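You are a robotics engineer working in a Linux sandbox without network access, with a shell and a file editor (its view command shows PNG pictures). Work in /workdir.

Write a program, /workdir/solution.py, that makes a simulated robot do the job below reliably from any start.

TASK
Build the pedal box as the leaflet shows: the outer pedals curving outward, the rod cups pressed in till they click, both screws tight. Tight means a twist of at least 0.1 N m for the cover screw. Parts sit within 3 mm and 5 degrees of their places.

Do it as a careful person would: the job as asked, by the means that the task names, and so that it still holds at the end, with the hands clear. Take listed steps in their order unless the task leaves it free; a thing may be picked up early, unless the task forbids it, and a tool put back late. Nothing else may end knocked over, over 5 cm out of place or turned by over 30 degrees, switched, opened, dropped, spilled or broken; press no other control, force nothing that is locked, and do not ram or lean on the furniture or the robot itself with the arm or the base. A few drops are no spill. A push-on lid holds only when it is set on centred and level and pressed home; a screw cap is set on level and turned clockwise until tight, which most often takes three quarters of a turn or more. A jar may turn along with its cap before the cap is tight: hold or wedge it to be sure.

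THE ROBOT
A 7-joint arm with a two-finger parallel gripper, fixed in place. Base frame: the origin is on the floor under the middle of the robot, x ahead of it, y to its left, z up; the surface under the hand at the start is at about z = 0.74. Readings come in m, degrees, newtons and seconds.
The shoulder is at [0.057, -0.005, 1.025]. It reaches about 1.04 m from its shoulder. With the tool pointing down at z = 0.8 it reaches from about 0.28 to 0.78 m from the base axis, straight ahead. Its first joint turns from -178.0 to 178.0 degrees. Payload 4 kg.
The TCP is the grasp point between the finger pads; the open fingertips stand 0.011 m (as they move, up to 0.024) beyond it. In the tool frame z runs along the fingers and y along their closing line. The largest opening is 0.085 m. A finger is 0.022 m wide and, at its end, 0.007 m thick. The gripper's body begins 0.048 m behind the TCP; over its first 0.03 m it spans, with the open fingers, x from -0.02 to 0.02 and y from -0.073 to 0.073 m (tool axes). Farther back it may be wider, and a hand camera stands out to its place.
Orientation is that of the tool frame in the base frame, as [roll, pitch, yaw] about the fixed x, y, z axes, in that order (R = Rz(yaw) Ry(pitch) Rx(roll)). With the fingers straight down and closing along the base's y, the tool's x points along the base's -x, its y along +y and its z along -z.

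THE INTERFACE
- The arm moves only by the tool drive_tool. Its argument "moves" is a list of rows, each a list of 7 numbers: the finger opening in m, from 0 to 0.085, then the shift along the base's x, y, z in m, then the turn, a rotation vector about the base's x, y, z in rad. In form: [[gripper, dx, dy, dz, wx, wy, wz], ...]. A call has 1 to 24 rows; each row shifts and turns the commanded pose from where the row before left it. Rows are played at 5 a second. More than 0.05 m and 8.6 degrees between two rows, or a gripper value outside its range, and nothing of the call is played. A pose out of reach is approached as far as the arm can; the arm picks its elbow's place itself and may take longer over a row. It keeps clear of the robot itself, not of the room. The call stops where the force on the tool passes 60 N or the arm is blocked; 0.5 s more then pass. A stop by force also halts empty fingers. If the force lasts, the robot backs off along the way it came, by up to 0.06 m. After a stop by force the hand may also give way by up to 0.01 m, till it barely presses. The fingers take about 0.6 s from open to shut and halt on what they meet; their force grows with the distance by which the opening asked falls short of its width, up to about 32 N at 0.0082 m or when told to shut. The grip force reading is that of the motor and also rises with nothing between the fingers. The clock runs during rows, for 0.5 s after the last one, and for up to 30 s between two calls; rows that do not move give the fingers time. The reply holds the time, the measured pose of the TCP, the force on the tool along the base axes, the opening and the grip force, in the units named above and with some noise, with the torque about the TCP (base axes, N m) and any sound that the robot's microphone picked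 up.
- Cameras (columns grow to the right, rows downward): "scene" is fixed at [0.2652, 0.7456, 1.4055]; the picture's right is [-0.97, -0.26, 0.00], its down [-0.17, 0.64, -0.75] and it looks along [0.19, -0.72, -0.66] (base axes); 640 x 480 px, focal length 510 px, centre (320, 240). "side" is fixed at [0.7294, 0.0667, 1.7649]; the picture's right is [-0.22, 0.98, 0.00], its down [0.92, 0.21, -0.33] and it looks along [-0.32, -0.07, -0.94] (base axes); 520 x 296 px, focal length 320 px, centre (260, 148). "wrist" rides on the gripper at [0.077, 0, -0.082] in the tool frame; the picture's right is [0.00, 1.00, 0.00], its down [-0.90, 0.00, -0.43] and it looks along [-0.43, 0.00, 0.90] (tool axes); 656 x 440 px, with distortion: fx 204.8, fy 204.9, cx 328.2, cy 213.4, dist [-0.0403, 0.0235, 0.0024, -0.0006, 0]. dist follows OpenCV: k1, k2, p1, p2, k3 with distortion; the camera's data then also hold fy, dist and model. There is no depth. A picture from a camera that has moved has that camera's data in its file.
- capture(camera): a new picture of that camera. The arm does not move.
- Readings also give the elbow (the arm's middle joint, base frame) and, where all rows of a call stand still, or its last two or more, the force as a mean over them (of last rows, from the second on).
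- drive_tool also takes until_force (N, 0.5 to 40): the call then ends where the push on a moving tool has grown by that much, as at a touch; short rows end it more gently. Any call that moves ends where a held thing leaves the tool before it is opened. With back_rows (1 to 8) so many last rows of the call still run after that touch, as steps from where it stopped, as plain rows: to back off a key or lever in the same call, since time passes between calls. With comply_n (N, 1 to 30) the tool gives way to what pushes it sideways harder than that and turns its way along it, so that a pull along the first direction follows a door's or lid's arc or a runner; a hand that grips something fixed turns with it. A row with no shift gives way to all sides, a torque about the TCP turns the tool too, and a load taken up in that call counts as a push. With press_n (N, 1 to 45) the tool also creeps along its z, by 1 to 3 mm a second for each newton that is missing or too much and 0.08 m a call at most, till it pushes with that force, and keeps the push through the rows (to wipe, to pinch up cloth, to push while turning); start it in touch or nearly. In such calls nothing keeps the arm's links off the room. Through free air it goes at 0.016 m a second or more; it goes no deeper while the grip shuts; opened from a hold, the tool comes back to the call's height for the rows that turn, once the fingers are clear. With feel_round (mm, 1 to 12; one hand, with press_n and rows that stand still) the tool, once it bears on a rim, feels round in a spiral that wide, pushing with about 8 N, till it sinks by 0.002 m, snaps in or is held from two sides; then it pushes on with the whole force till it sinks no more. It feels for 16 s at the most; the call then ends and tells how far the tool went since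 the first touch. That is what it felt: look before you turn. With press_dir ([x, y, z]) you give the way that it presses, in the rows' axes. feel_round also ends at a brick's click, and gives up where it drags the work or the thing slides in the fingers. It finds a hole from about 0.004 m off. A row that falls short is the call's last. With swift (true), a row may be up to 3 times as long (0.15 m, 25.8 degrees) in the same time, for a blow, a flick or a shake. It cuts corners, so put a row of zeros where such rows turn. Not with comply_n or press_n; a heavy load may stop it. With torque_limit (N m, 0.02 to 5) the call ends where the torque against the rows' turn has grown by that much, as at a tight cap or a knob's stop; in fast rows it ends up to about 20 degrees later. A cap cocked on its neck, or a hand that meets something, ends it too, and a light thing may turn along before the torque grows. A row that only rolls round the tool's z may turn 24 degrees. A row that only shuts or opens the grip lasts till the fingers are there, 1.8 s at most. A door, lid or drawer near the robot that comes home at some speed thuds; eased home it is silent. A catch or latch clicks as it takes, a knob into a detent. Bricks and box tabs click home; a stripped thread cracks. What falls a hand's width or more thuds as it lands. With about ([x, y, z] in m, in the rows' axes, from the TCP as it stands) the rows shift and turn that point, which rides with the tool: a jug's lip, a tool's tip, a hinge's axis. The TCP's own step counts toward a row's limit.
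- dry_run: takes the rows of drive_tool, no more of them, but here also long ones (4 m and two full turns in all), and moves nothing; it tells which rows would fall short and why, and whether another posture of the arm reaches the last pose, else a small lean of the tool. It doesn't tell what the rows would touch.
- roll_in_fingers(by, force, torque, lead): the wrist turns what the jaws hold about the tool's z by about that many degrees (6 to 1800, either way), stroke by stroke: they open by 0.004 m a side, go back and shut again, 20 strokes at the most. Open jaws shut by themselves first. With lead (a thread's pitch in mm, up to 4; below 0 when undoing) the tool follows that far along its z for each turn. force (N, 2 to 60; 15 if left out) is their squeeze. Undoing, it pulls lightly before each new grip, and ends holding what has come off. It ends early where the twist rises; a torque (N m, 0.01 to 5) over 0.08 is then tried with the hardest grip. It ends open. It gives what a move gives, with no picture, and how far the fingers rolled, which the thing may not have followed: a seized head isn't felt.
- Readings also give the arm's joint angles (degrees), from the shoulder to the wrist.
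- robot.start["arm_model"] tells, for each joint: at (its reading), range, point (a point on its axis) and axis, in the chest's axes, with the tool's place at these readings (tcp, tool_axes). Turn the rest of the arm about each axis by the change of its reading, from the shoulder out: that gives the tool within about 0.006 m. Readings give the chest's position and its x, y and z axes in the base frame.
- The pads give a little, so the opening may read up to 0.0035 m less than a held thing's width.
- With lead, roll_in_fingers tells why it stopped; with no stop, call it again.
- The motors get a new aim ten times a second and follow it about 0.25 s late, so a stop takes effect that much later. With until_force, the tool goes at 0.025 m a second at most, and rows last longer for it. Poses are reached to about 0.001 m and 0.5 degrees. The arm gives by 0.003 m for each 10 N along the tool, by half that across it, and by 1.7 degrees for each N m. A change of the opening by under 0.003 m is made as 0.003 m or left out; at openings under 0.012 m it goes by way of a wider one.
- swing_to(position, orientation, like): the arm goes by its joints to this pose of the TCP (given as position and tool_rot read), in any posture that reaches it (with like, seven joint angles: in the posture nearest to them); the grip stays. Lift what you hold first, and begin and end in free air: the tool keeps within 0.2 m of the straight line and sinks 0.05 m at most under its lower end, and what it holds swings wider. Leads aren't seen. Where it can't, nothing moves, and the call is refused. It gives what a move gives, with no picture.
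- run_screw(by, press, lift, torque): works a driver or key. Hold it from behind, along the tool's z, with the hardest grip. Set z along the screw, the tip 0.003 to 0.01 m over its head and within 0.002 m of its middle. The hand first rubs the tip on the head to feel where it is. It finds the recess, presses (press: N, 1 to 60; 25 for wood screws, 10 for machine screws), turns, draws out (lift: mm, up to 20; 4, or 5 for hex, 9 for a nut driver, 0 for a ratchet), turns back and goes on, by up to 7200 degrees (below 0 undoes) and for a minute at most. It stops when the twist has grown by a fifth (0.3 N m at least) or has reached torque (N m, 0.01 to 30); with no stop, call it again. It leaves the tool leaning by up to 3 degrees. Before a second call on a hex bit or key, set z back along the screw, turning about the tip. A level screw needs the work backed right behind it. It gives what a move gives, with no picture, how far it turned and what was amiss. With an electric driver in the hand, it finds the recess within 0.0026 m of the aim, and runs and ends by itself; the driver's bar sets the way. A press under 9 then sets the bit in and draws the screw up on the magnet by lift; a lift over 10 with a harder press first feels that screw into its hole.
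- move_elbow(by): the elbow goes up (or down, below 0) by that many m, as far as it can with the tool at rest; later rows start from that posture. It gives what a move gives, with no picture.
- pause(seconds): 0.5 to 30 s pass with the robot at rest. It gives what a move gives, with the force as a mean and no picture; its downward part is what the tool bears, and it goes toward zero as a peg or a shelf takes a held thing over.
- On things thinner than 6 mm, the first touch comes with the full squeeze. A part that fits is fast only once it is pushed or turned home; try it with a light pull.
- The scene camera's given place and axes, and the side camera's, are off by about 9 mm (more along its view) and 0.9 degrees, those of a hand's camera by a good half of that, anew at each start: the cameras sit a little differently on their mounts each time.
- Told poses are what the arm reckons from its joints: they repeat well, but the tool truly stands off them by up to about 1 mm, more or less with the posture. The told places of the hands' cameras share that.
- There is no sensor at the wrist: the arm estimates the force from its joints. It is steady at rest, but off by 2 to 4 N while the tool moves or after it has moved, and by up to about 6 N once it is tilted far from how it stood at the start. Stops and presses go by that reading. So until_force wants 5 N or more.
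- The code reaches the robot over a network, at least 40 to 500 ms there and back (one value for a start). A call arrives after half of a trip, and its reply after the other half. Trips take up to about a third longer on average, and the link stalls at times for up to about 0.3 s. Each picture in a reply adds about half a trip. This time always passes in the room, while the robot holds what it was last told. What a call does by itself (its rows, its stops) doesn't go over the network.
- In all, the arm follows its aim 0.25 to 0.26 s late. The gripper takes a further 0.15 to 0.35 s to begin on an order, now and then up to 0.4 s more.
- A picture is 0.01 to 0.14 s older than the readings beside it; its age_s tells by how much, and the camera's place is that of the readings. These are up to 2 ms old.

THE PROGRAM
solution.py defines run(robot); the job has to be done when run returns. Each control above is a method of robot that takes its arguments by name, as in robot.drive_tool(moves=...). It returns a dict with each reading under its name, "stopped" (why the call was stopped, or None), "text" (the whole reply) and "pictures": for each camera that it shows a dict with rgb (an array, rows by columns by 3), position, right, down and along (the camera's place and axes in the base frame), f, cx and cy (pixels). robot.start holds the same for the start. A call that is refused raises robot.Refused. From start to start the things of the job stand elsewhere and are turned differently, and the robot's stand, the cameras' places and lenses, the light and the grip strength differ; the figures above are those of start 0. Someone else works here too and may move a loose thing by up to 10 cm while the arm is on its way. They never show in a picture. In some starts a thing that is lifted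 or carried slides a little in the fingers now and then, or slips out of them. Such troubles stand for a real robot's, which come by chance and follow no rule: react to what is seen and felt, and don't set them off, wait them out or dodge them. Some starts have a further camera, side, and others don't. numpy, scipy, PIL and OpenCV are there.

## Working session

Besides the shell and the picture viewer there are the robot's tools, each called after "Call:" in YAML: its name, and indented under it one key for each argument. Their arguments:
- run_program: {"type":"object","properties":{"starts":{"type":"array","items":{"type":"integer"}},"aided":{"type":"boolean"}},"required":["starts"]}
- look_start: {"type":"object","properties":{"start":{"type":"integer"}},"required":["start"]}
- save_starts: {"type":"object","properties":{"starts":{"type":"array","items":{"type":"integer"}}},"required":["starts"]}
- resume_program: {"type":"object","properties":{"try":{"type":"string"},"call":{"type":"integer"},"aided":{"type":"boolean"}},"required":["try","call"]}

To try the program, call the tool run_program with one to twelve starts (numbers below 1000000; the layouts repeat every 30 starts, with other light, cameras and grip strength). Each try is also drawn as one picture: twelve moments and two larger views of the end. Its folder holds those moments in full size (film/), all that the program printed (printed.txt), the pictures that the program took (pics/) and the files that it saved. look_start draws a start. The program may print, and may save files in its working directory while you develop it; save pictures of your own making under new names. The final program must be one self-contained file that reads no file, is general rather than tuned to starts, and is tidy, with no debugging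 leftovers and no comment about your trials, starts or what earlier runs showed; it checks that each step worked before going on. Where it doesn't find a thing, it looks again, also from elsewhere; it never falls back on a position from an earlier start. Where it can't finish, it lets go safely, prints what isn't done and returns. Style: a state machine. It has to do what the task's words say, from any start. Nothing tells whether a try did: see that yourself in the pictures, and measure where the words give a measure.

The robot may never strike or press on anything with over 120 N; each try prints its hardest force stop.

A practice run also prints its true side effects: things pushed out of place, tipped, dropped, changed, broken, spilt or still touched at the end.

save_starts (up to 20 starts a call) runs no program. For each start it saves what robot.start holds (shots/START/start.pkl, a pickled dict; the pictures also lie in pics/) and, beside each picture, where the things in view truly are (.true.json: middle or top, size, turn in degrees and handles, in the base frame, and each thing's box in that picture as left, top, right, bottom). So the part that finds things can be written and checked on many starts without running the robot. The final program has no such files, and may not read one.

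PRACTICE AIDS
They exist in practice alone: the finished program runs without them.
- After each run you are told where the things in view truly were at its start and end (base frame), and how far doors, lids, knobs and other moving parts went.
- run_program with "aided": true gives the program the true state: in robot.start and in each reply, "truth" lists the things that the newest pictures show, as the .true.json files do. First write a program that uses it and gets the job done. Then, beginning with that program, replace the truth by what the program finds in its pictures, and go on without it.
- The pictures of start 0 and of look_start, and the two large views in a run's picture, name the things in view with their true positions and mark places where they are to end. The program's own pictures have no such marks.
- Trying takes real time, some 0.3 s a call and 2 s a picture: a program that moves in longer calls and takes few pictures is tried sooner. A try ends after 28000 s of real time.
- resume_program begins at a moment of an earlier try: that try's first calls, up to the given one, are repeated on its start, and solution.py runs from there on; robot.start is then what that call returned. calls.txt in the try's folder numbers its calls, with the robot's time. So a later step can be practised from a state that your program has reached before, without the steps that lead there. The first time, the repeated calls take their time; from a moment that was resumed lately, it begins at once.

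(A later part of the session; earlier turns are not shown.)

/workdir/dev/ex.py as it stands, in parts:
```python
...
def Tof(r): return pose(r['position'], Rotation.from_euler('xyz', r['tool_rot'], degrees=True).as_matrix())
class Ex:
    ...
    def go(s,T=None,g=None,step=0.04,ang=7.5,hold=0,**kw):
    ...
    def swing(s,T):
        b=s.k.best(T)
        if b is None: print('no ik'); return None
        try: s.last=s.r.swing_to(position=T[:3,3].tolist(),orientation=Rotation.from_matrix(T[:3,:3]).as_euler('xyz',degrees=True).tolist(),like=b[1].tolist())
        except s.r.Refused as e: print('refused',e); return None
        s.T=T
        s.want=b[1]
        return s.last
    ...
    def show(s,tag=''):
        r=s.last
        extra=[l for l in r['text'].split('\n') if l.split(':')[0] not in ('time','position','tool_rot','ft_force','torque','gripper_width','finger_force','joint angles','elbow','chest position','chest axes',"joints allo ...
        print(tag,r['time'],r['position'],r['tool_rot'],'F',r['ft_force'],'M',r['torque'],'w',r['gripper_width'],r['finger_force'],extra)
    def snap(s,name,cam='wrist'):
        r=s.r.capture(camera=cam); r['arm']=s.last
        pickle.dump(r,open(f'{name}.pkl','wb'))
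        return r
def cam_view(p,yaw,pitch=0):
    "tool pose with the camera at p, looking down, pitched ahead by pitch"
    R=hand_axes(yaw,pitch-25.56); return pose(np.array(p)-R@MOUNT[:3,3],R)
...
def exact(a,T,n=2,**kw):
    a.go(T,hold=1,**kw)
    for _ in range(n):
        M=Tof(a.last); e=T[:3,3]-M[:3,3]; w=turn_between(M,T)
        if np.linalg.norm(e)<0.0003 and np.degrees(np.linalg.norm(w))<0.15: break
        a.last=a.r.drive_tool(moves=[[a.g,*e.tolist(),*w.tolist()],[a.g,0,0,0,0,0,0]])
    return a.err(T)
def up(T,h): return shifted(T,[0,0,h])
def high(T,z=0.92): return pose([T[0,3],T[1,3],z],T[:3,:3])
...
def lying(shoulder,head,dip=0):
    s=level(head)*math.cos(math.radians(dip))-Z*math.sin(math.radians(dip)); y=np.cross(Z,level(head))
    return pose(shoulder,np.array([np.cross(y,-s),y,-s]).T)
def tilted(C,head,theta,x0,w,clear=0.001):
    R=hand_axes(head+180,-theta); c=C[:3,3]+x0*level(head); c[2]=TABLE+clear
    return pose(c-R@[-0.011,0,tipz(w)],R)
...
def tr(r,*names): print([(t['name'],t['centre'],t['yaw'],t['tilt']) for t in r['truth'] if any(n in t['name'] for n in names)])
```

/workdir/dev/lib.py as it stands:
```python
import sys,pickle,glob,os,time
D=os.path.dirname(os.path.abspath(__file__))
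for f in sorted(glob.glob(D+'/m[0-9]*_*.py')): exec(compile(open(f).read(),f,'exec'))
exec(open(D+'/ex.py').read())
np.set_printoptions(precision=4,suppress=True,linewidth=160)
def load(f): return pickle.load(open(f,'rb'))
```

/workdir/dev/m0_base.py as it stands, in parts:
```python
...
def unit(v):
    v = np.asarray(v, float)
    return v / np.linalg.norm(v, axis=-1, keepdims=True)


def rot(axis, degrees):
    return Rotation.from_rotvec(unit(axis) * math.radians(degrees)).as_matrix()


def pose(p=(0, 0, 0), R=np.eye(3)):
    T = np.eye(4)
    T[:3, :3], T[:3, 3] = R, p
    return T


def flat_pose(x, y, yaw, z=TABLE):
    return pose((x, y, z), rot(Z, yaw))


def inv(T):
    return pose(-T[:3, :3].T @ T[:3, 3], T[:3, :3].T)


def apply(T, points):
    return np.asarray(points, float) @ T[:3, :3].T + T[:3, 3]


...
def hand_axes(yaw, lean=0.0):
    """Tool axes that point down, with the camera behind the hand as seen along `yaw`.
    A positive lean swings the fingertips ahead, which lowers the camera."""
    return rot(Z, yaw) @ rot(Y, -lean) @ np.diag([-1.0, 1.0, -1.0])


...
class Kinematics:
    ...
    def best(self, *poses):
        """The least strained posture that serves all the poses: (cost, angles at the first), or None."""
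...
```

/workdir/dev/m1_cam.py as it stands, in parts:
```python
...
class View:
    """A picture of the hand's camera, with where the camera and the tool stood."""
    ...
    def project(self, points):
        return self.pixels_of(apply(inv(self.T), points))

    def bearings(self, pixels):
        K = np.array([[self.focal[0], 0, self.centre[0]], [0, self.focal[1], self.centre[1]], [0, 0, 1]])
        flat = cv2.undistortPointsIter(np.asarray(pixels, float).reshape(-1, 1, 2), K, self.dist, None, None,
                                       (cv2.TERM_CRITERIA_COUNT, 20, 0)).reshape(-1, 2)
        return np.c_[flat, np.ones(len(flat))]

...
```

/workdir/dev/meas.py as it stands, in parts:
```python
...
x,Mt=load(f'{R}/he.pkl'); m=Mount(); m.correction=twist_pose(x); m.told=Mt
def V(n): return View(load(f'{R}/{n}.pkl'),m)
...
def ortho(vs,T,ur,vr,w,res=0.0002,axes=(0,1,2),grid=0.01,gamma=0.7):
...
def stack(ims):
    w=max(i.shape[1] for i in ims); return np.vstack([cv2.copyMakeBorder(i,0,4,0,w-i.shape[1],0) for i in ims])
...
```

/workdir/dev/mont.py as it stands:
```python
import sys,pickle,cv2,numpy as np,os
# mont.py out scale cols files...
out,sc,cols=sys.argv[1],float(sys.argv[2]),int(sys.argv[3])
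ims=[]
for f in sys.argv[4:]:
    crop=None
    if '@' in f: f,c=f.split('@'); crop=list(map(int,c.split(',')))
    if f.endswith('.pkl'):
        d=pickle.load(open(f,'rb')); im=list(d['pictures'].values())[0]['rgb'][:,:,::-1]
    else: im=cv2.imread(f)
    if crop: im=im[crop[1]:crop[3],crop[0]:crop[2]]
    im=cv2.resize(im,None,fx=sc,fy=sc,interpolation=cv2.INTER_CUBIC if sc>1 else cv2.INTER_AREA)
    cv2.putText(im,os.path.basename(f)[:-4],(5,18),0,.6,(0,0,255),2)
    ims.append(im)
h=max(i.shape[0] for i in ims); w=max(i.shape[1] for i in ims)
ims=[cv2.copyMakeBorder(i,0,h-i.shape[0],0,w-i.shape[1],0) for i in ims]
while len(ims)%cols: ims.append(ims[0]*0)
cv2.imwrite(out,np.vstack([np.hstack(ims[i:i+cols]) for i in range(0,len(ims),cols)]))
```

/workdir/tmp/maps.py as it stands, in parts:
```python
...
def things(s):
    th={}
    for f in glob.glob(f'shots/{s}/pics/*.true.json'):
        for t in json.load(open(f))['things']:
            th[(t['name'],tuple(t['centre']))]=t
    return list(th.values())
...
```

Call:
resume_program:
  try: "011_start21"
  call: 257
  aided: true

```text
start 21: the program ran to its end; ended at 713 s after 30 calls; force stops 0; side effects: none; picture: runs/012_start21/film.png
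truly, at the start (base frame, m): pedal box middle [0.535, 0.13, 0.772], turned -90.0 degrees; felt buffer middle [0.638, -0.075, 0.749], turned -178.0 degrees; soft pedal middle [0.481, 0.442, 0.748], turned -85.0 degrees; felt buffer middle [0.621, -0.181, 0.749], turned 66.0 degrees; sostenuto pedal middle [0.491, 0.302, 0.747], turned -90.0 degrees; felt buffer middle [0.746, -0.15, 0.749], turned 96.0 degrees; sustain pedal middle [0.469, 0.361, 0.748], turned -90.0 degrees; pedal box cover middle [0.446, -0.143, 0.768], turned -142.0 degrees; rod cup middle [0.415, 0.03, 0.749], turned -179.0 degrees; rod cup middle [0.375, 0.209, 0.749], turned -62.0 degrees; rod cup middle [0.432, 0.07, 0.749], turned -27.0 degrees; cover screw middle [0.405, 0.121, 0.744], turned -157.0 degrees; cover screw middle [0.638, -0.13, 0.744], turned -17.0 degrees; parts block middle [0.658, 0.13, 0.751], turned -90.0 degrees; leaflet middle [0.825, 0.127, 0.873], turned -82.0 degrees; red plug middle [0.47, -0.323, 0.747], turned 0.0 degrees
truly, at the end (base frame, m): pedal box middle [0.534, 0.129, 0.772], turned -90.0 degrees; soft pedal middle [0.483, 0.205, 0.775], turned -89.0 degrees; sostenuto pedal middle [0.483, 0.127, 0.775], turned -89.0 degrees; sustain pedal middle [0.483, 0.053, 0.775], turned -90.0 degrees; pedal box cover middle [0.514, 0.129, 0.824], turned -90.0 degrees; rod cup middle [0.59, 0.128, 0.786], turned 171.0 degrees; rod cup middle [0.624, -0.187, 0.749], turned 180.0 degrees; rod cup middle [0.681, -0.043, 0.749], turned 90.0 degrees; cover screw middle [0.513, 0.245, 0.803], turned -37.0 degrees; cover screw middle [0.638, -0.13, 0.744], turned -17.0 degrees; parts block middle [0.658, 0.13, 0.751], turned -90.0 degrees; cross screwdriver middle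 [0.655, 0.412, 0.755], turned 90.0 degrees; leaflet middle [0.825, 0.127, 0.873], turned -82.0 degrees; hammer head middle [0.564, 0.589, 0.778], turned 180.0 degrees; hammer head middle [0.476, 0.589, 0.778], turned -180.0 degrees; hammer head middle [0.52, 0.589, 0.778], turned -180.0 degrees
, 0.245, 0.803], -30.0) False
[-179.9, -0.4, 48.1] [0.03, 0.29, -0.02] [1.8, 0.1, -0.2] 0.0105 ([0.513, 0.245, 0.803], -30.0) False
[-179.9, -0.1, 42.3] [-0.02, 0.2, -0.01] [0.4, -0.2, -0.7] 0.0105 ([0.513, 0.245, 0.803], -30.0) False
[179.7, -0.2, 36.3] [0.1, 0.18, 0.14] [0.8, -1.2, -0.7] 0.0105 ([0.513, 0.245, 0.803], -30.0) False
[179.8, -0.2, 30.3] [0.07, 0.15, 0.06] [-0.1, -1.1, -0.1] 0.0105 ([0.513, 0.245, 0.803], -30.0) False
[179.8, -0.2, 24.3] [0.2, 0.01, 0.13] [0.0, -0.8, 0.3] 0.0105 ([0.513, 0.245, 0.803], -31.0) False
[179.9, -0.2, 18.2] [-0.15, 0.11, -0.03] [-0.1, 0.4, 0.2] 0.0109 ([0.513, 0.245, 0.803], -31.0) False
[-180.0, -0.2, 12.4] [-0.12, 0.14, 0.08] [-0.3, 0.1, 1.0] 0.0109 ([0.513, 0.245, 0.803], -31.0) False
open 617.6 [0.5132, 0.2445, 0.8365] [-180.0, -0.2, 12.1] F [-0.3, 0.3, 0.8] M [-0.1, 0.14, -0.02] w 0.0199 0.0 ['mean force: [-0.27, 0.23, 0.81]', 'stops so far: 1, the hardest at 60 N']
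roll 644.7 [0.5127, 0.2451, 0.8367] [-179.5, 0.2, -167.6] F [0.2, -0.3, -0.2] M [-0.11, 0.09, 0.05] w 0.0161 0.1 ['mean force: [0.25, -0.09, -0.15]', 'stops so far: 1, the hardest at 60 N', 'fingers rolled: 360.0', 'strokes: 3']
[('pedal box cover', [0.514, 0.129, 0.824], -90.0, 0), ('cover screw', [0.513, 0.245, 0.803], -34.0, 0), ('cover screw', [0.638, -0.13, 0.744], -17.0, 82), ('cross screwdriver', [0.655, 0.412, 0.755], 90.0, 0)]
roll 679.4 [0.5132, 0.245, 0.8369] [-179.3, 0.1, -167.6] F [-0.7, 0.3, 1.0] M [-0.2, 0.19, 0.0] w 0.0164 0.0 ['mean force: [-0.49, 0.27, 0.89]', 'stops so far: 1, the hardest at 60 N', 'fingers rolled: 360.0', 'strokes: 3']
[('pedal box cover', [0.514, 0.129, 0.824], -90.0, 0), ('cover screw', [0.513, 0.245, 0.803], -35.0, 0), ('cover screw', [0.638, -0.13, 0.744], -17.0, 82), ('cross screwdriver', [0.655, 0.412, 0.755], 90.0, 0)]
roll 711.5 [0.5132, 0.2451, 0.8368] [-179.5, -0.3, -167.4] F [0.3, -1.4, -0.1] M [0.13, 0.1, 0.01] w 0.0171 0.0 ['mean force: [0.37, -1.48, -0.13]', 'stops so far: 1, the hardest at 60 N', 'fingers rolled: 360.0', 'strokes: 3']
[('pedal box cover', [0.514, 0.129, 0.824], -90.0, 0), ('cover screw', [0.513, 0.245, 0.803], -37.0, 0), ('cover screw', [0.638, -0.13, 0.744], -17.0, 82), ('cross screwdriver', [0.655, 0.412, 0.755], 90.0, 0)]
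[('pedal box', [0.534, 0.129, 0.772], -90.0, 0), ('pedal box cover', [0.514, 0.129, 0.824], -90.0, 0), ('cover screw', [0.513, 0.245, 0.803], -37.0, 0), ('cover screw', [0.638, -0.13, 0.744], -17.0, 82), ('cross screwdriver', [0.655, 0.412, 0.755], 90.0, 0)]
```

```bash
cd /workdir; cat > dev/e11.py <<'EOF'
def run(robot):
    a=Ex(robot); a.g=0.02
    G=pose([0.5135,0.2444,0.8368],hand_axes(-120))
    a.go(up(G,.01),g=0.02); print(exact(a,G)); a.show('at')
    for tq in (0.05,0.08,0.1,0.12,0.14,0.16,0.18,0.2):
        a.go(g=0.02,hold=1); a.go(G,hold=1); a.go(g=0.0,hold=2)
        a.go(a.T@pose(R=rot(Z,45)),ang=3,torque_limit=tq); r=a.snap('x'); print(tq,a.last['tool_rot'],a.last['torque'],a.last['finger_force'],[(t['yaw']) for t in r['truth'] if t['name']=='cover screw'][0], 'heard' in a.last['text'])
    a.go(g=0.02,hold=2)
    for tq in (0.1,0.13,0.16):
        a.last=robot.roll_in_fingers(by=200,force=15,torque=tq,lead=0.8); print(tq,a.last['stopped'],a.last['fingers rolled'],a.last['strokes'],a.last['position'],a.last['ft_force']); tr(a.snap(f'r'),'screw')
    a.T=Tof(a.last); a.go(high(a.T,.88),g=0.03)
EOF
cat dev/m0_base.py dev/ex.py dev/e11.py > solution.py
```

```text
(no output)
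```

Call:
resume_program:
  try: "011_start21"
  call: 257
  aided: true

```text
start 21: the program ran to its end; ended at 708 s after 52 calls; force stops 0; side effects: none; picture: runs/013_start21/film.png
truly, at the start (base frame, m): pedal box middle [0.535, 0.13, 0.772], turned -90.0 degrees; felt buffer middle [0.638, -0.075, 0.749], turned -178.0 degrees; soft pedal middle [0.481, 0.442, 0.748], turned -85.0 degrees; felt buffer middle [0.621, -0.181, 0.749], turned 66.0 degrees; sostenuto pedal middle [0.491, 0.302, 0.747], turned -90.0 degrees; felt buffer middle [0.746, -0.15, 0.749], turned 96.0 degrees; sustain pedal middle [0.469, 0.361, 0.748], turned -90.0 degrees; pedal box cover middle [0.446, -0.143, 0.768], turned -142.0 degrees; rod cup middle [0.415, 0.03, 0.749], turned -179.0 degrees; rod cup middle [0.375, 0.209, 0.749], turned -62.0 degrees; rod cup middle [0.432, 0.07, 0.749], turned -27.0 degrees; cover screw middle [0.405, 0.121, 0.744], turned -157.0 degrees; cover screw middle [0.638, -0.13, 0.744], turned -17.0 degrees; parts block middle [0.658, 0.13, 0.751], turned -90.0 degrees; leaflet middle [0.825, 0.127, 0.873], turned -82.0 degrees; red plug middle [0.47, -0.323, 0.747], turned 0.0 degrees
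truly, at the end (base frame, m): pedal box middle [0.534, 0.129, 0.772], turned -90.0 degrees; soft pedal middle [0.483, 0.205, 0.775], turned -89.0 degrees; sostenuto pedal middle [0.483, 0.127, 0.775], turned -89.0 degrees; sustain pedal middle [0.483, 0.053, 0.775], turned -90.0 degrees; pedal box cover middle [0.514, 0.129, 0.824], turned -90.0 degrees; rod cup middle [0.59, 0.129, 0.786], turned 171.0 degrees; rod cup middle [0.624, -0.187, 0.749], turned 180.0 degrees; rod cup middle [0.681, -0.043, 0.749], turned 90.0 degrees; cover screw middle [0.513, 0.245, 0.803], turned -32.0 degrees; cover screw middle [0.638, -0.13, 0.744], turned -17.0 degrees; parts block middle [0.658, 0.13, 0.751], turned -90.0 degrees; cross screwdriver middle [0.655, 0.412, 0.755], turned 90.0 degrees; leaflet middle [0.825, 0.127, 0.873], turned -82.0 degrees; hammer head middle [0.564, 0.589, 0.778], turned 180.0 degrees; hammer head middle [0.476, 0.589, 0.778], turned -180.0 degrees; hammer head middle [0.52, 0.589, 0.778], turned -180.0 degrees
(array([-0.4,  0.5, -0.4]), array([-0.09,  0.05, -0.  ]))
at 603.0 [0.5131, 0.2449, 0.8364] [180.0, 0.1, 60.0] F [0.5, -1.2, 0.5] M [0.03, 0.19, 0.1] w 0.0199 0.1 ['stops so far: 1, the hardest at 60 N']
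STOP stopped in row 2: the torque grew by the amount asked; the commanded pose is now the measured one
0.05 [179.9, 0.1, 59.4] [0.0, 0.05, -0.14] 37.5 -30.0 False
STOP stopped in row 2: the torque grew by the amount asked; the commanded pose is now the measured one
0.08 [-179.8, 0.1, 58.8] [-0.03, 0.12, -0.04] 37.5 -30.0 False
STOP stopped in row 3: the torque grew by the amount asked; the commanded pose is now the measured one
0.1 [179.9, 0.1, 56.4] [0.15, 0.25, -0.16] 38.1 -30.0 False
STOP stopped in row 6: the torque grew by the amount asked; the commanded pose is now the measured one
0.12 [-179.8, 0.2, 46.7] [-0.11, 0.17, 0.03] 37.4 -30.0 False
STOP stopped in row 3: the torque grew by the amount asked; the commanded pose is now the measured one
0.14 [-179.7, 0.1, 55.3] [0.03, 0.17, 0.05] 38.0 -30.0 False
STOP stopped in row 14: the torque grew by the amount asked; the commanded pose is now the measured one
0.16 [-179.8, 0.0, 24.8] [-0.07, 0.38, -0.15] 37.6 -31.0 False
STOP stopped in row 12: the torque grew by the amount asked; the commanded pose is now the measured one
0.18 [-179.9, 0.2, 31.6] [-0.23, 0.26, 0.01] 37.7 -31.0 False
STOP stopped in row 13: the torque grew by the amount asked; the commanded pose is now the measured one
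0.2 [-179.8, 0.1, 26.3] [-0.23, 0.11, 0.0] 38.0 -32.0 False
0.1 the twist at the wrist rose to the torque asked for 0.0 2 [0.5127, 0.2444, 0.8373] [0.7, 1.7, -0.1]
[('cover screw', [0.513, 0.245, 0.803], -32.0, 0), ('cover screw', [0.638, -0.13, 0.744], -17.0, 82), ('cross screwdriver', [0.655, 0.412, 0.755], 90.0, 0)]
0.13 the twist at the wrist rose to the torque asked for 2.0 2 [0.5128, 0.2446, 0.8371] [1.8, 0.2, 0.1]
[('cover screw', [0.513, 0.245, 0.803], -33.0, 0), ('cover screw', [0.638, -0.13, 0.744], -17.0, 82), ('cross screwdriver', [0.655, 0.412, 0.755], 90.0, 0)]
0.16 the grip shut on nothing 1.0 2 [0.5136, 0.2439, 0.8399] [-1.1, -0.2, 1.7]
[('cover screw', [0.513, 0.245, 0.803], -32.0, 0), ('cover screw', [0.638, -0.13, 0.744], -17.0, 82), ('cross screwdriver', [0.655, 0.412, 0.755], 90.0, 0)]
```

```bash
cd /workdir; cut -c1-220 runs/013_start21/printed.txt
```

```text
(array([-0.4,  0.5, -0.4]), array([-0.09,  0.05, -0.  ]))
at 603.0 [0.5131, 0.2449, 0.8364] [180.0, 0.1, 60.0] F [0.5, -1.2, 0.5] M [0.03, 0.19, 0.1] w 0.0199 0.1 ['stops so far: 1, the hardest at 60 N']
STOP stopped in row 2: the torque grew by the amount asked; the commanded pose is now the measured one
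0.05 [179.9, 0.1, 59.4] [0.0, 0.05, -0.14] 37.5 -30.0 False
STOP stopped in row 2: the torque grew by the amount asked; the commanded pose is now the measured one
0.08 [-179.8, 0.1, 58.8] [-0.03, 0.12, -0.04] 37.5 -30.0 False
STOP stopped in row 3: the torque grew by the amount asked; the commanded pose is now the measured one
0.1 [179.9, 0.1, 56.4] [0.15, 0.25, -0.16] 38.1 -30.0 False
STOP stopped in row 6: the torque grew by the amount asked; the commanded pose is now the measured one
0.12 [-179.8, 0.2, 46.7] [-0.11, 0.17, 0.03] 37.4 -30.0 False
STOP stopped in row 3: the torque grew by the amount asked; the commanded pose is now the measured one
0.14 [-179.7, 0.1, 55.3] [0.03, 0.17, 0.05] 38.0 -30.0 False
STOP stopped in row 14: the torque grew by the amount asked; the commanded pose is now the measured one
0.16 [-179.8, 0.0, 24.8] [-0.07, 0.38, -0.15] 37.6 -31.0 False
STOP stopped in row 12: the torque grew by the amount asked; the commanded pose is now the measured one
0.18 [-179.9, 0.2, 31.6] [-0.23, 0.26, 0.01] 37.7 -31.0 False
STOP stopped in row 13: the torque grew by the amount asked; the commanded pose is now the measured one
0.2 [-179.8, 0.1, 26.3] [-0.23, 0.11, 0.0] 38.0 -32.0 False
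0.1 the twist at the wrist rose to the torque asked for 0.0 2 [0.5127, 0.2444, 0.8373] [0.7, 1.7, -0.1]
[('cover screw', [0.513, 0.245, 0.803], -32.0, 0), ('cover screw', [0.638, -0.13, 0.744], -17.0, 82), ('cross screwdriver', [0.655, 0.412, 0.755], 90.0, 0)]
0.13 the twist at the wrist rose to the torque asked for 2.0 2 [0.5128, 0.2446, 0.8371] [1.8, 0.2, 0.1]
[('cover screw', [0.513, 0.245, 0.803], -33.0, 0), ('cover screw', [0.638, -0.13, 0.744], -17.0, 82), ('cross screwdriver', [0.655, 0.412, 0.755], 90.0, 0)]
0.16 the grip shut on nothing 1.0 2 [0.5136, 0.2439, 0.8399] [-1.1, -0.2, 1.7]
[('cover screw', [0.513, 0.245, 0.803], -32.0, 0), ('cover screw', [0.638, -0.13, 0.744], -17.0, 82), ('cross screwdriver', [0.655, 0.412, 0.755], 90.0, 0)]
```

```bash
cd /workdir; cat dev/meas.py; python - <<'EOF'
import sys; sys.path.insert(0,'tmp'); sys.path.insert(0,'dev')
from maps import things
for s in range(30):
    t=[x for x in things(s) if 'driver' in x['name']]
    if t: print(s,{k:v for k,v in t[0].items() if k not in('name','box')})
EOF
```

```text
from lib import *
R='../runs/004_start21'
x,Mt=load(f'{R}/he.pkl'); m=Mount(); m.correction=twist_pose(x); m.told=Mt
def V(n): return View(load(f'{R}/{n}.pkl'),m)
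allv=[V(f'box{i}') for i in range(11)]+[V(f'oth{i}') for i in range(7)]+[V(f'ov{i}') for i in (0,1,3,4,5,6)]
gm=(np.percentile([cv2.cvtColor(v.rgb,cv2.COLOR_RGB2GRAY) for v in allv],80,axis=0)<60); gm[:230]=0; gm=cv2.dilate(gm.astype(np.uint8),np.ones((9,9)))
def ortho(vs,T,ur,vr,w,res=0.0002,axes=(0,1,2),grid=0.01,gamma=0.7):
    u=np.arange(ur[0],ur[1],res); v=np.arange(vr[1],vr[0],-res)
    U,Vv=np.meshgrid(u,v); P=np.zeros(U.shape+(3,)); P[...,axes[0]]=U; P[...,axes[1]]=Vv; P[...,axes[2]]=w
    G=apply(T,P); acc=0; ws=0
    for q in vs:
        px=q.project(G); ok=q.sample((1-gm).astype(np.float32),px)>0.99
        wt=ok*1.0/np.linalg.norm(G-q.eye,axis=-1)**4
        acc=acc+q.sample(q.rgb.astype(np.float32),px)*wt[...,None]; ws=ws+wt
    im=(255*(acc/(ws[...,None]+1e-9)/255)**gamma).astype(np.uint8)[:,:,::-1].copy()
    for a in np.arange(np.ceil(ur[0]/grid),ur[1]/grid):
        c=int(round((a*grid-ur[0])/res))
        cv2.putText(im,f'{a*grid*1000:.0f}',(c-8,12),0,.38,(0,255,255),1)
        for b in np.arange(np.ceil(vr[0]/grid),vr[1]/grid):
            r=int(round((vr[1]-b*grid)/res)); cv2.drawMarker(im,(c,r),(0,255,255),cv2.MARKER_CROSS,5,1)
            if a==np.ceil(ur[0]/grid): cv2.putText(im,f'{b*grid*1000:.0f}',(0,r-3),0,.38,(0,255,255),1)
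    return im
def stack(ims):
    w=max(i.shape[1] for i in ims); return np.vstack([cv2.copyMakeBorder(i,0,4,0,w-i.shape[1],0) for i in ims])
BOX=flat_pose(0.535,0.13,-90)@pose((0,-0.02,0))
if __name__=='__main__':
    vs=[V(f'box{i}') for i in (0,1,2,4,5,6,8,9)]
    # sharpness against height for chosen patches
    for name,ur,vr in (('endwall',(0.105,0.135),(-0.055,0.055)),('screwhole',(0.11,0.127),(-0.008,0.008)),('shelf',(-0.1,0.1),(0.075,0.095)),('floor',(-0.015,0.015),(-0.03,-0.005)),('posts',(-0.03,0.03),(0.005,0.04)),('frontwall',(0.005,0.07),(-0.055,-0.04))):
        out=[]
        for h in np.arange(0.004,0.068,0.001):
            u=np.arange(ur[0],ur[1],0.0005); v=np.arange(vr[0],vr[1],0.0005); U,W=np.meshgrid(u,v); G=apply(BOX,np.stack([U,W,U*0+h],-1))
            S=[]
            for q in vs:
                px=q.project(G)
                if q.sample((1-gm).astype(np.float32),px).min()>0.99:
                    s=np.log(q.sample(q.rgb.astype(np.float32),px)+10); s=s-cv2.GaussianBlur(s,(0,0),3); S.append(s/np.linalg.norm(s))
            out.append((round(float(((np.sum(S,0)**2).sum()-len(S))/max(1,len(S)*(len(S)-1))),2),round(h*1000),len(S)))
        print(name,sorted(out)[::-1][:4])
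0 {'centre': [0.618, 0.26, 0.755], 'size': [0.204, 0.034, 0.031], 'yaw': 85.0, 'tilt': 0, 'foot_top_z': [0.74, 0.771], 'handles': [[0.613, 0.204, 0.755]]}
24 {'centre': [0.722, 0.288, 0.755], 'size': [0.204, 0.034, 0.031], 'yaw': 87.0, 'tilt': 0, 'foot_top_z': [0.74, 0.771], 'handles': [[0.72, 0.231, 0.755]]}
29 {'centre': [0.649, 0.324, 0.755], 'size': [0.204, 0.034, 0.031], 'yaw': 93.0, 'tilt': 0, 'foot_top_z': [0.74, 0.771], 'handles': [[0.652, 0.268, 0.755]]}
```

```bash
cd /workdir/dev; python - <<'EOF'
from meas import *
import glob
D=flat_pose(0.655,0.412,90)
out=[]
for f in sorted(glob.glob('../runs/004_start21/*.pkl')):
    n=f.split('/')[-1][:-4]
    if n=='he': continue
    v=V(n); px=v.project(apply(D,[[-0.1,0,0.015],[0.1,0,0.015]]))
    if (px>0).all() and (px[:,0]<656).all() and (px[:,1]<330).all(): out.append((np.linalg.norm(v.eye-D[:3,3]),n))
out.sort(); print(out[:6])
cv2.imwrite('../tmp/a.png',stack([ortho([V(n)],D,(-0.12,0.12),(-0.03,0.03),0.012,res=0.00025) for _,n in out[:3]]))
EOF
```

```text
[(np.float64(0.40145737487380173), 'box3'), (np.float64(0.40343847940495314), 'ov6'), (np.float64(0.4299699981365612), 'cal0'), (np.float64(0.4443128483465303), 'ov4')]
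```

View /workdir/tmp/a.png

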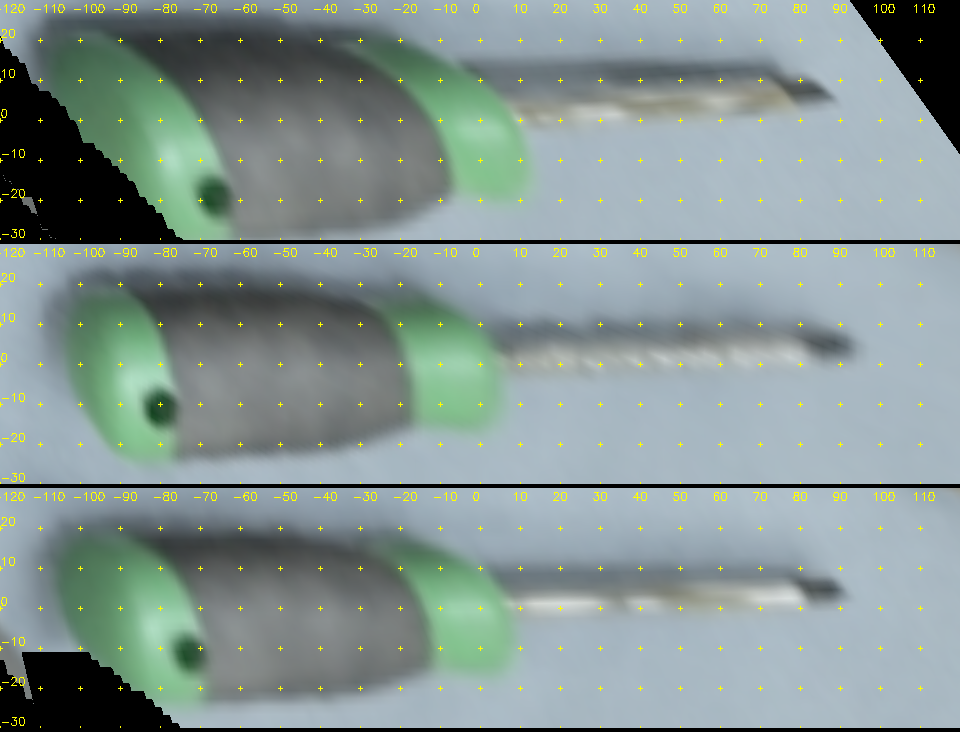

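```bash
cd /workdir; cat > dev/e12.py <<'EOF'
def run(robot):
    a=Ex(robot); a.g=0.02
    G=pose([0.5135,0.2444,0.8364],hand_axes(-120))
    def trial(tq):
        rows=[[0.0,0,0,0,0,0,-math.radians(4)]]*10
        r=robot.drive_tool(moves=rows,torque_limit=tq); a.last=r; a.T=Tof(r)
        return int(r['stopped'].split()[3][:-1]) if r['stopped'] else 0
    for name,H in (('air',up(G,.02)),('grip',G)):
        for tq in (0.08,0.12,0.16,0.2,0.24,0.28,0.32):
            out=[]
            for k in range(5):
                a.go(g=0.018,hold=1); exact(a,H); a.go(g=0.0,hold=1)
                out.append(trial(tq))
            print(name,tq,out,a.last['gripper_width'],a.last['finger_force'])
    tr(a.snap('r'),'cover screw')
    for tq in (0.14,0.16,0.18,0.2,0.14,0.16,0.18,0.2):
        a.go(g=0.018,hold=1); exact(a,G)
        a.last=robot.roll_in_fingers(by=60,force=15,torque=tq); a.T=Tof(a.last); print(tq,a.last['stopped'],a.last['fingers rolled'],a.last['strokes'],a.last['position'],a.last['ft_force'])
    tr(a.snap(f'r'),'cover screw')
    a.go(high(a.T,.88),g=0.03)
EOF
cat dev/m0_base.py dev/ex.py dev/e12.py > solution.py
```

```text
(no output)
```

Call:
resume_program:
  try: "011_start21"
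  call: 257
  aided: true

```text
start 21: the program ran to its end; ended at 1383 s after 456 calls; force stops 0; side effects: none; picture: runs/014_start21/film.png
truly, at the start (base frame, m): pedal box middle [0.535, 0.13, 0.772], turned -90.0 degrees; felt buffer middle [0.638, -0.075, 0.749], turned -178.0 degrees; soft pedal middle [0.481, 0.442, 0.748], turned -85.0 degrees; felt buffer middle [0.621, -0.181, 0.749], turned 66.0 degrees; sostenuto pedal middle [0.491, 0.302, 0.747], turned -90.0 degrees; felt buffer middle [0.746, -0.15, 0.749], turned 96.0 degrees; sustain pedal middle [0.469, 0.361, 0.748], turned -90.0 degrees; pedal box cover middle [0.446, -0.143, 0.768], turned -142.0 degrees; rod cup middle [0.415, 0.03, 0.749], turned -179.0 degrees; rod cup middle [0.375, 0.209, 0.749], turned -62.0 degrees; rod cup middle [0.432, 0.07, 0.749], turned -27.0 degrees; cover screw middle [0.405, 0.121, 0.744], turned -157.0 degrees; cover screw middle [0.638, -0.13, 0.744], turned -17.0 degrees; parts block middle [0.658, 0.13, 0.751], turned -90.0 degrees; leaflet middle [0.825, 0.127, 0.873], turned -82.0 degrees; red plug middle [0.47, -0.323, 0.747], turned 0.0 degrees
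truly, at the end (base frame, m): pedal box middle [0.534, 0.129, 0.772], turned -90.0 degrees; soft pedal middle [0.483, 0.205, 0.775], turned -89.0 degrees; sostenuto pedal middle [0.483, 0.128, 0.775], turned -89.0 degrees; sustain pedal middle [0.483, 0.054, 0.775], turned -90.0 degrees; pedal box cover middle [0.514, 0.129, 0.824], turned -90.0 degrees; rod cup middle [0.59, 0.129, 0.786], turned 171.0 degrees; rod cup middle [0.624, -0.187, 0.749], turned 180.0 degrees; rod cup middle [0.681, -0.043, 0.749], turned 90.0 degrees; cover screw middle [0.513, 0.245, 0.803], turned -43.0 degrees; cover screw middle [0.638, -0.13, 0.744], turned -17.0 degrees; parts block middle [0.658, 0.13, 0.751], turned -90.0 degrees; cross screwdriver middle [0.655, 0.412, 0.755], turned 90.0 degrees; leaflet middle [0.825, 0.127, 0.873], turned -82.0 degrees; hammer head middle [0.564, 0.589, 0.778], turned 180.0 degrees; hammer head middle [0.476, 0.589, 0.778], turned -180.0 degrees; hammer head middle [0.52, 0.589, 0.778], turned -180.0 degrees
air 0.08 [3, 0, 0, 0, 9] 0.0 30.3
air 0.12 [0, 0, 0, 0, 0] 0.0 30.6
air 0.16 [0, 0, 0, 0, 10] 0.0 30.4
air 0.2 [0, 0, 0, 0, 0] 0.0 30.5
air 0.24 [0, 0, 0, 0, 0] 0.0 30.6
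air 0.28 [0, 0, 0, 0, 0] 0.0 30.3
air 0.32 [0, 0, 0, 0, 0] 0.0 30.1
grip 0.08 [2, 2, 2, 7, 2] 0.0105 37.7
grip 0.12 [2, 2, 2, 9, 3] 0.0105 37.8
grip 0.16 [2, 3, 10, 10, 0] 0.0109 37.7
grip 0.2 [0, 0, 10, 0, 0] 0.0105 37.6
grip 0.24 [10, 0, 0, 0, 0] 0.0105 38.0
grip 0.28 [0, 10, 0, 0, 0] 0.0105 38.2
grip 0.32 [10, 0, 4, 0, 0] 0.0105 38.0
[('cover screw', [0.513, 0.245, 0.803], -40.0, 0), ('cover screw', [0.638, -0.13, 0.744], -17.0, 82)]
0.14 the twist at the wrist rose to the torque asked for 32.0 2 [0.5131, 0.2446, 0.8364] [0.7, -0.3, 0.3]
0.16 the twist at the wrist rose to the torque asked for 37.0 2 [0.5132, 0.2451, 0.8367] [0.6, -0.3, 0.2]
0.18 None 60.0 2 [0.5127, 0.2448, 0.8367] [0.5, -0.8, -0.1]
0.2 None 60.0 1 [0.5136, 0.2449, 0.8366] [-0.9, 0.0, -0.2]
0.14 the twist at the wrist rose to the torque asked for 51.0 2 [0.5135, 0.2455, 0.8368] [-0.4, 2.3, 0.2]
0.16 None 60.0 1 [0.5135, 0.245, 0.8366] [-0.6, 0.6, 1.5]
0.18 None 60.0 1 [0.5132, 0.245, 0.8367] [1.0, -1.4, 0.6]
0.2 None 60.0 1 [0.5131, 0.2452, 0.8369] [-1.2, 1.2, -1.0]
[('cover screw', [0.513, 0.245, 0.803], -43.0, 0), ('cover screw', [0.638, -0.13, 0.744], -17.0, 82)]
```

```bash
cd /workdir; cut -c1-220 runs/014_start21/printed.txt | head -16
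```

```text
air 0.08 [3, 0, 0, 0, 9] 0.0 30.3
air 0.12 [0, 0, 0, 0, 0] 0.0 30.6
air 0.16 [0, 0, 0, 0, 10] 0.0 30.4
air 0.2 [0, 0, 0, 0, 0] 0.0 30.5
air 0.24 [0, 0, 0, 0, 0] 0.0 30.6
air 0.28 [0, 0, 0, 0, 0] 0.0 30.3
air 0.32 [0, 0, 0, 0, 0] 0.0 30.1
grip 0.08 [2, 2, 2, 7, 2] 0.0105 37.7
grip 0.12 [2, 2, 2, 9, 3] 0.0105 37.8
grip 0.16 [2, 3, 10, 10, 0] 0.0109 37.7
grip 0.2 [0, 0, 10, 0, 0] 0.0105 37.6
grip 0.24 [10, 0, 0, 0, 0] 0.0105 38.0
grip 0.28 [0, 10, 0, 0, 0] 0.0105 38.2
grip 0.32 [10, 0, 4, 0, 0] 0.0105 38.0
[('cover screw', [0.513, 0.245, 0.803], -40.0, 0), ('cover screw', [0.638, -0.13, 0.744], -17.0, 82)]
0.14 the twist at the wrist rose to the torque asked for 32.0 2 [0.5131, 0.2446, 0.8364] [0.7, -0.3, 0.3]
```

```bash
cd /workdir
cat > dev/e13.py <<'EOF'
def run(robot):
    a=Ex(robot); a.g=0.05
    a.go(high(a.T,.95),g=0.05)
    for i,(p,yaw,pitch) in enumerate((((0.60,0.37,0.93),0,20),((0.61,0.48,0.92),0,20),((0.655,0.36,0.95),60,15))):
        a.swing(cam_view(p,yaw,pitch)); a.snap(f'd{i}')
    D=lying([0.655,0.412,0.7555],90)
    G=tilted(D,90,55,-0.052,0.03,0.0015)
    print(a.k.best(G))
    a.swing(high(G,.90)); a.go(up(G,.04),g=0.05); print(exact(a,G)); a.show('at'); a.snap('g0'); a.go(g=0.0,hold=1); a.show('grip'); tr(a.snap('g1'),'driver')
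    a.go(high(G,1.0),step=0.02,hold=2); a.show('lift'); tr(a.snap('g2'),'driver')
    D=lying([0.655,0.412,0.7525],90,3.5); H=inv(D)@G
    for yaw in (0,90,180,270):
        P=pose([0.5135,0.2444,0.8153+0.102+0.03],rot(Z,yaw))@H
        print(yaw,P[:3,2],a.k.best(P))
        if P[1,2]>0.3: Q=P
    a.go(high(Q,1.03),ang=5); a.go(Q,hold=2); a.show('over'); r=a.snap('g3'); print([t for t in r['truth'] if 'driver' in t['name']]); a.snap('g4','scene')
EOF
cat dev/m0_base.py dev/ex.py dev/e13.py > solution.py
```

```text
(no output)
```

Call:
resume_program:
  try: "011_start21"
  call: 257
  aided: true

```text
start 21: the program ran to its end; ended at 627 s after 19 calls; force stops 0; side effects: pd driver is still touched; picture: runs/015_start21/film.png
truly, at the start (base frame, m): pedal box middle [0.535, 0.13, 0.772], turned -90.0 degrees; felt buffer middle [0.638, -0.075, 0.749], turned -178.0 degrees; soft pedal middle [0.481, 0.442, 0.748], turned -85.0 degrees; felt buffer middle [0.621, -0.181, 0.749], turned 66.0 degrees; sostenuto pedal middle [0.491, 0.302, 0.747], turned -90.0 degrees; felt buffer middle [0.746, -0.15, 0.749], turned 96.0 degrees; sustain pedal middle [0.469, 0.361, 0.748], turned -90.0 degrees; pedal box cover middle [0.446, -0.143, 0.768], turned -142.0 degrees; rod cup middle [0.415, 0.03, 0.749], turned -179.0 degrees; rod cup middle [0.375, 0.209, 0.749], turned -62.0 degrees; rod cup middle [0.432, 0.07, 0.749], turned -27.0 degrees; cover screw middle [0.405, 0.121, 0.744], turned -157.0 degrees; cover screw middle [0.638, -0.13, 0.744], turned -17.0 degrees; parts block middle [0.658, 0.13, 0.751], turned -90.0 degrees; leaflet middle [0.825, 0.127, 0.873], turned -82.0 degrees; red plug middle [0.47, -0.323, 0.747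], turned 0.0 degrees
truly, at the end (base frame, m): pedal box middle [0.534, 0.129, 0.772], turned -90.0 degrees; soft pedal middle [0.483, 0.204, 0.775], turned -89.0 degrees; sostenuto pedal middle [0.483, 0.127, 0.775], turned -89.0 degrees; sustain pedal middle [0.483, 0.053, 0.775], turned -90.0 degrees; pedal box cover middle [0.514, 0.129, 0.824], turned -90.0 degrees; rod cup middle [0.59, 0.128, 0.786], turned 171.0 degrees; rod cup middle [0.624, -0.187, 0.749], turned 180.0 degrees; rod cup middle [0.681, -0.043, 0.749], turned 90.0 degrees; cover screw middle [0.513, 0.245, 0.803], turned -30.0 degrees; cover screw middle [0.638, -0.13, 0.744], turned -17.0 degrees; cross screwdriver middle [0.513, 0.252, 0.962], turned -170.0 degrees; parts block middle [0.658, 0.13, 0.751], turned -90.0 degrees; leaflet middle [0.825, 0.127, 0.873], turned -82.0 degrees; hammer head middle [0.564, 0.589, 0.778], turned 180.0 degrees; hammer head middle [0.52, 0.589, 0.778], turned -180.0 degrees; hammer head middle [0.476, 0.589, 0.778], turned -180.0 degrees
no ik
no ik
no ik
(0.0, array([ 8.93365817e+00,  6.89349974e+01, -8.50274092e-16,  6.92533151e+01,
       -7.04355823e+01,  5.91817641e+01,  1.29925184e+02]))
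(array([0. , 0.3, 0.1]), array([-0. , -0. ,  0.4]))
at 612.6 [0.655, 0.3472, 0.7642] [180.0, -55.0, 90.4] F [0.4, -0.5, 0.2] M [-0.2, 0.29, 0.03] w 0.05 0.1 ['stops so far: 1, the hardest at 60 N']
grip 614.2 [0.6549, 0.3472, 0.7642] [-180.0, -55.0, 90.3] F [0.7, -0.4, 0.2] M [-0.18, 0.3, 0.02] w 0.0336 37.6 ['mean force: [0.56, -0.36, 0.21]', 'stops so far: 1, the hardest at 60 N']
[('cross screwdriver', [0.655, 0.412, 0.755], 90.0, 1)]
lift 617.8 [0.655, 0.3473, 1.0007] [180.0, -54.9, 90.3] F [1.7, -1.1, -0.6] M [-0.22, 0.47, 0.18] w 0.0336 38.2 ['mean force: [1.67, -1.0, -0.44]', 'stops so far: 1, the hardest at 60 N']
[('cross screwdriver', [0.655, 0.413, 0.992], 90.0, 1)]
0 [-5.22498565e-01 -1.31729696e-16 -8.52640164e-01] None
90 [ 1.57117082e-17 -5.22498565e-01 -8.52640164e-01] (0.5394477685041937, array([ 52.29229706,  47.53217171,  25.39828856,  51.52980531,
         8.12258365, 101.13234678,  58.70433701]))
180 [ 5.22498565e-01  6.77420761e-17 -8.52640164e-01] (0.0, array([4.07217005e+01, 1.40219120e+01, 9.91353657e-15, 1.05742996e+02,
       3.20920166e+01, 3.99113565e+01, 1.18035093e+02]))
270 [-1.57117082e-17  5.22498565e-01 -8.52640164e-01] (0.0, array([ 9.42207590e+00,  2.44033010e+01, -3.18057977e-15,  9.02275808e+01,
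       -3.48806834e+01,  6.43349781e+01, -8.42131683e+01]))
over 626.9 [0.5235, 0.2459, 1.0264] [167.7, 29.9, -108.9] F [1.4, -0.8, -1.6] M [0.11, 0.38, 0.06] w 0.0336 37.8 ['out of reach, approached as far as the arm can: row 1 (row 1: joint 6, 7 at its end (1 is at the shoulder); short by 0.005 m and 5.0 degrees)', 'stops so far: 1, the hardest at 60 N']
[{'name': 'cross screwdriver', 'centre': [0.513, 0.252, 0.962], 'size': [0.204, 0.034, 0.031], 'yaw': -170.0, 'tilt': 86, 'foot_top_z': [0.858, 1.066], 'handles': [[0.524, 0.255, 1.017]]}]
```

```bash
cd /workdir; cut -c1-260 runs/015_start21/printed.txt | head -8; cd runs/015_start21; python ../../dev/mont.py ../../tmp/a.png 1 2 d0.pkl d1.pkl g1.pkl g2.pkl g3.pkl g4.pkl
```

```text
no ik
no ik
no ik
(0.0, array([ 8.93365817e+00,  6.89349974e+01, -8.50274092e-16,  6.92533151e+01,
       -7.04355823e+01,  5.91817641e+01,  1.29925184e+02]))
(array([0. , 0.3, 0.1]), array([-0. , -0. ,  0.4]))
at 612.6 [0.655, 0.3472, 0.7642] [180.0, -55.0, 90.4] F [0.4, -0.5, 0.2] M [-0.2, 0.29, 0.03] w 0.05 0.1 ['stops so far: 1, the hardest at 60 N']
grip 614.2 [0.6549, 0.3472, 0.7642] [-180.0, -55.0, 90.3] F [0.7, -0.4, 0.2] M [-0.18, 0.3, 0.02] w 0.0336 37.6 ['mean force: [0.56, -0.36, 0.21]', 'stops so far: 1, the hardest at 60 N']
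```

View /workdir/tmp/a.png

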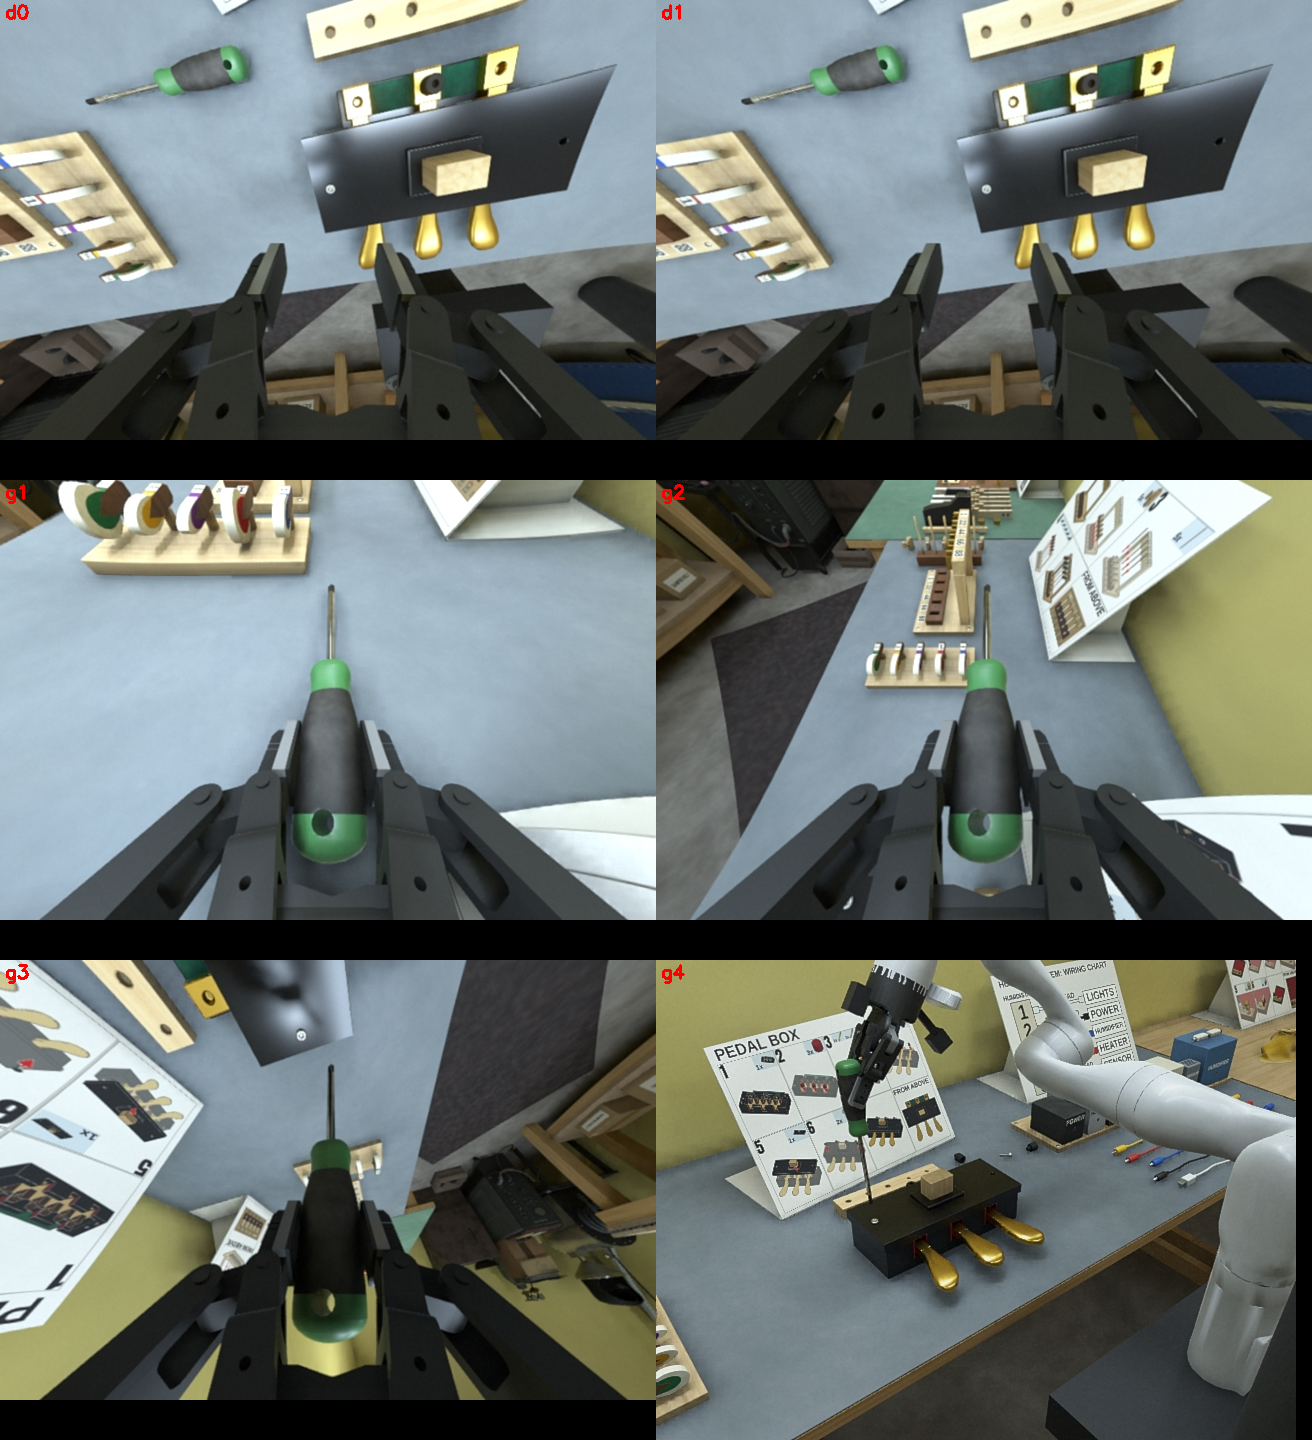

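```bash
cd /workdir/dev; python - <<'EOF'
from meas import *
for n in ('g0','g1','g2','g3'):
    r=load(f'../runs/015_start21/{n}.pkl'); v=View(r,m); T=Tof(r['arm'])
    if n=='g0': tip=apply(inv(T),[0.655,0.514,0.7555]); print(tip)
    print(n,v.project(apply(T,tip)))
    cv2.imwrite(f'../tmp/{n}.png',cv2.resize(v.rgb[85:145,300:360,::-1],None,fx=6,fy=6,interpolation=cv2.INTER_NEAREST))
r=load('../runs/015_start21/d0.pkl'); v=View(r,m); print(v.project([0.5132,0.2447,0.815]))
cv2.imwrite('../tmp/a.png',np.hstack([cv2.imread(f'../tmp/{n}.png') for n in ('g0','g1','g2','g3')]))
g=v.rgb[180:200,320:342].astype(float).mean(2); w=np.clip(g-150,0,None); print(np.array(ndimage.center_of_mass(w))[::-1]+[320,180])
EOF
tail -3 ../runs/015_start21/calls.txt
```

```text
[0.0885 0.0012 0.1416]
g0 [330.6602  93.6776]
g1 [330.7895  93.6776]
g2 [331.2433  93.5479]
g3 [330.6726  94.585 ]
[329.7592 188.6676]
[329.9042 188.4334]
274 626.9 s drive_tool
275 627.1 s capture
276 627.3 s capture
```

View /workdir/tmp/a.png

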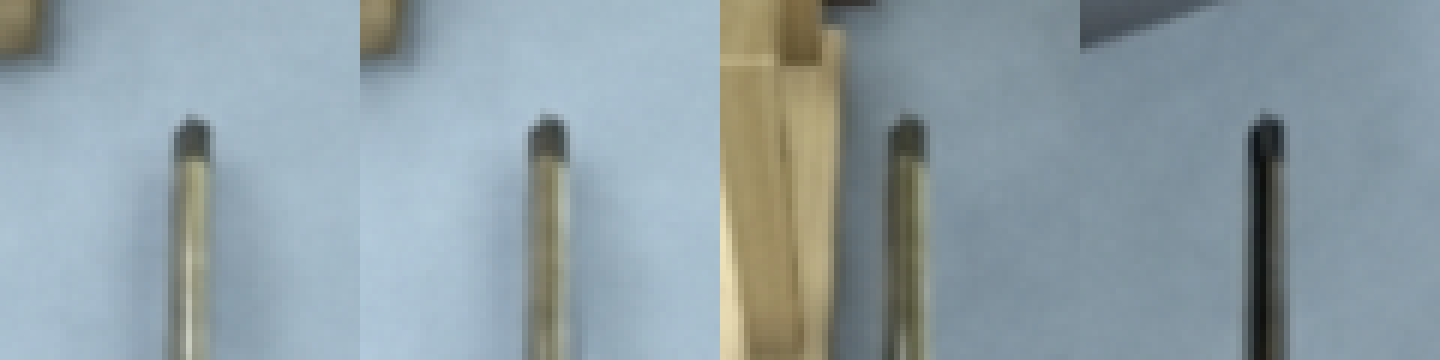

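```bash
cd /workdir/dev; python - <<'EOF'
from meas import *
vs=[View(load(f'../runs/015_start21/{n}.pkl'),m) for n in ('g0','d0')]
cv2.imwrite('../tmp/a.png',cv2.resize(vs[1].rgb[30:130,70:270,::-1],None,fx=6,fy=6,interpolation=cv2.INTER_CUBIC))
def tri(px):
    A=0;b=0
    for v,p in zip(vs,px):
        d=unit(v.bearings([p])[0]@v.T[:3,:3].T); M=np.eye(3)-np.outer(d,d); A=A+M; b=b+M@v.eye
    P=np.linalg.solve(A,b); return P,[v.project(P) for v in vs]
print(tri([(331.4,103.7),(85.3,102)]))
print(tri([(331.4,111),(98,99.5)]))
EOF
```

```text
(array([0.6557, 0.5112, 0.7475]), [array([331.3889, 103.7108]), array([ 85.281 , 101.9899])])
(array([0.655 , 0.4911, 0.7529]), [array([330.5763, 111.8075]), array([96.7199, 98.8019])])
```

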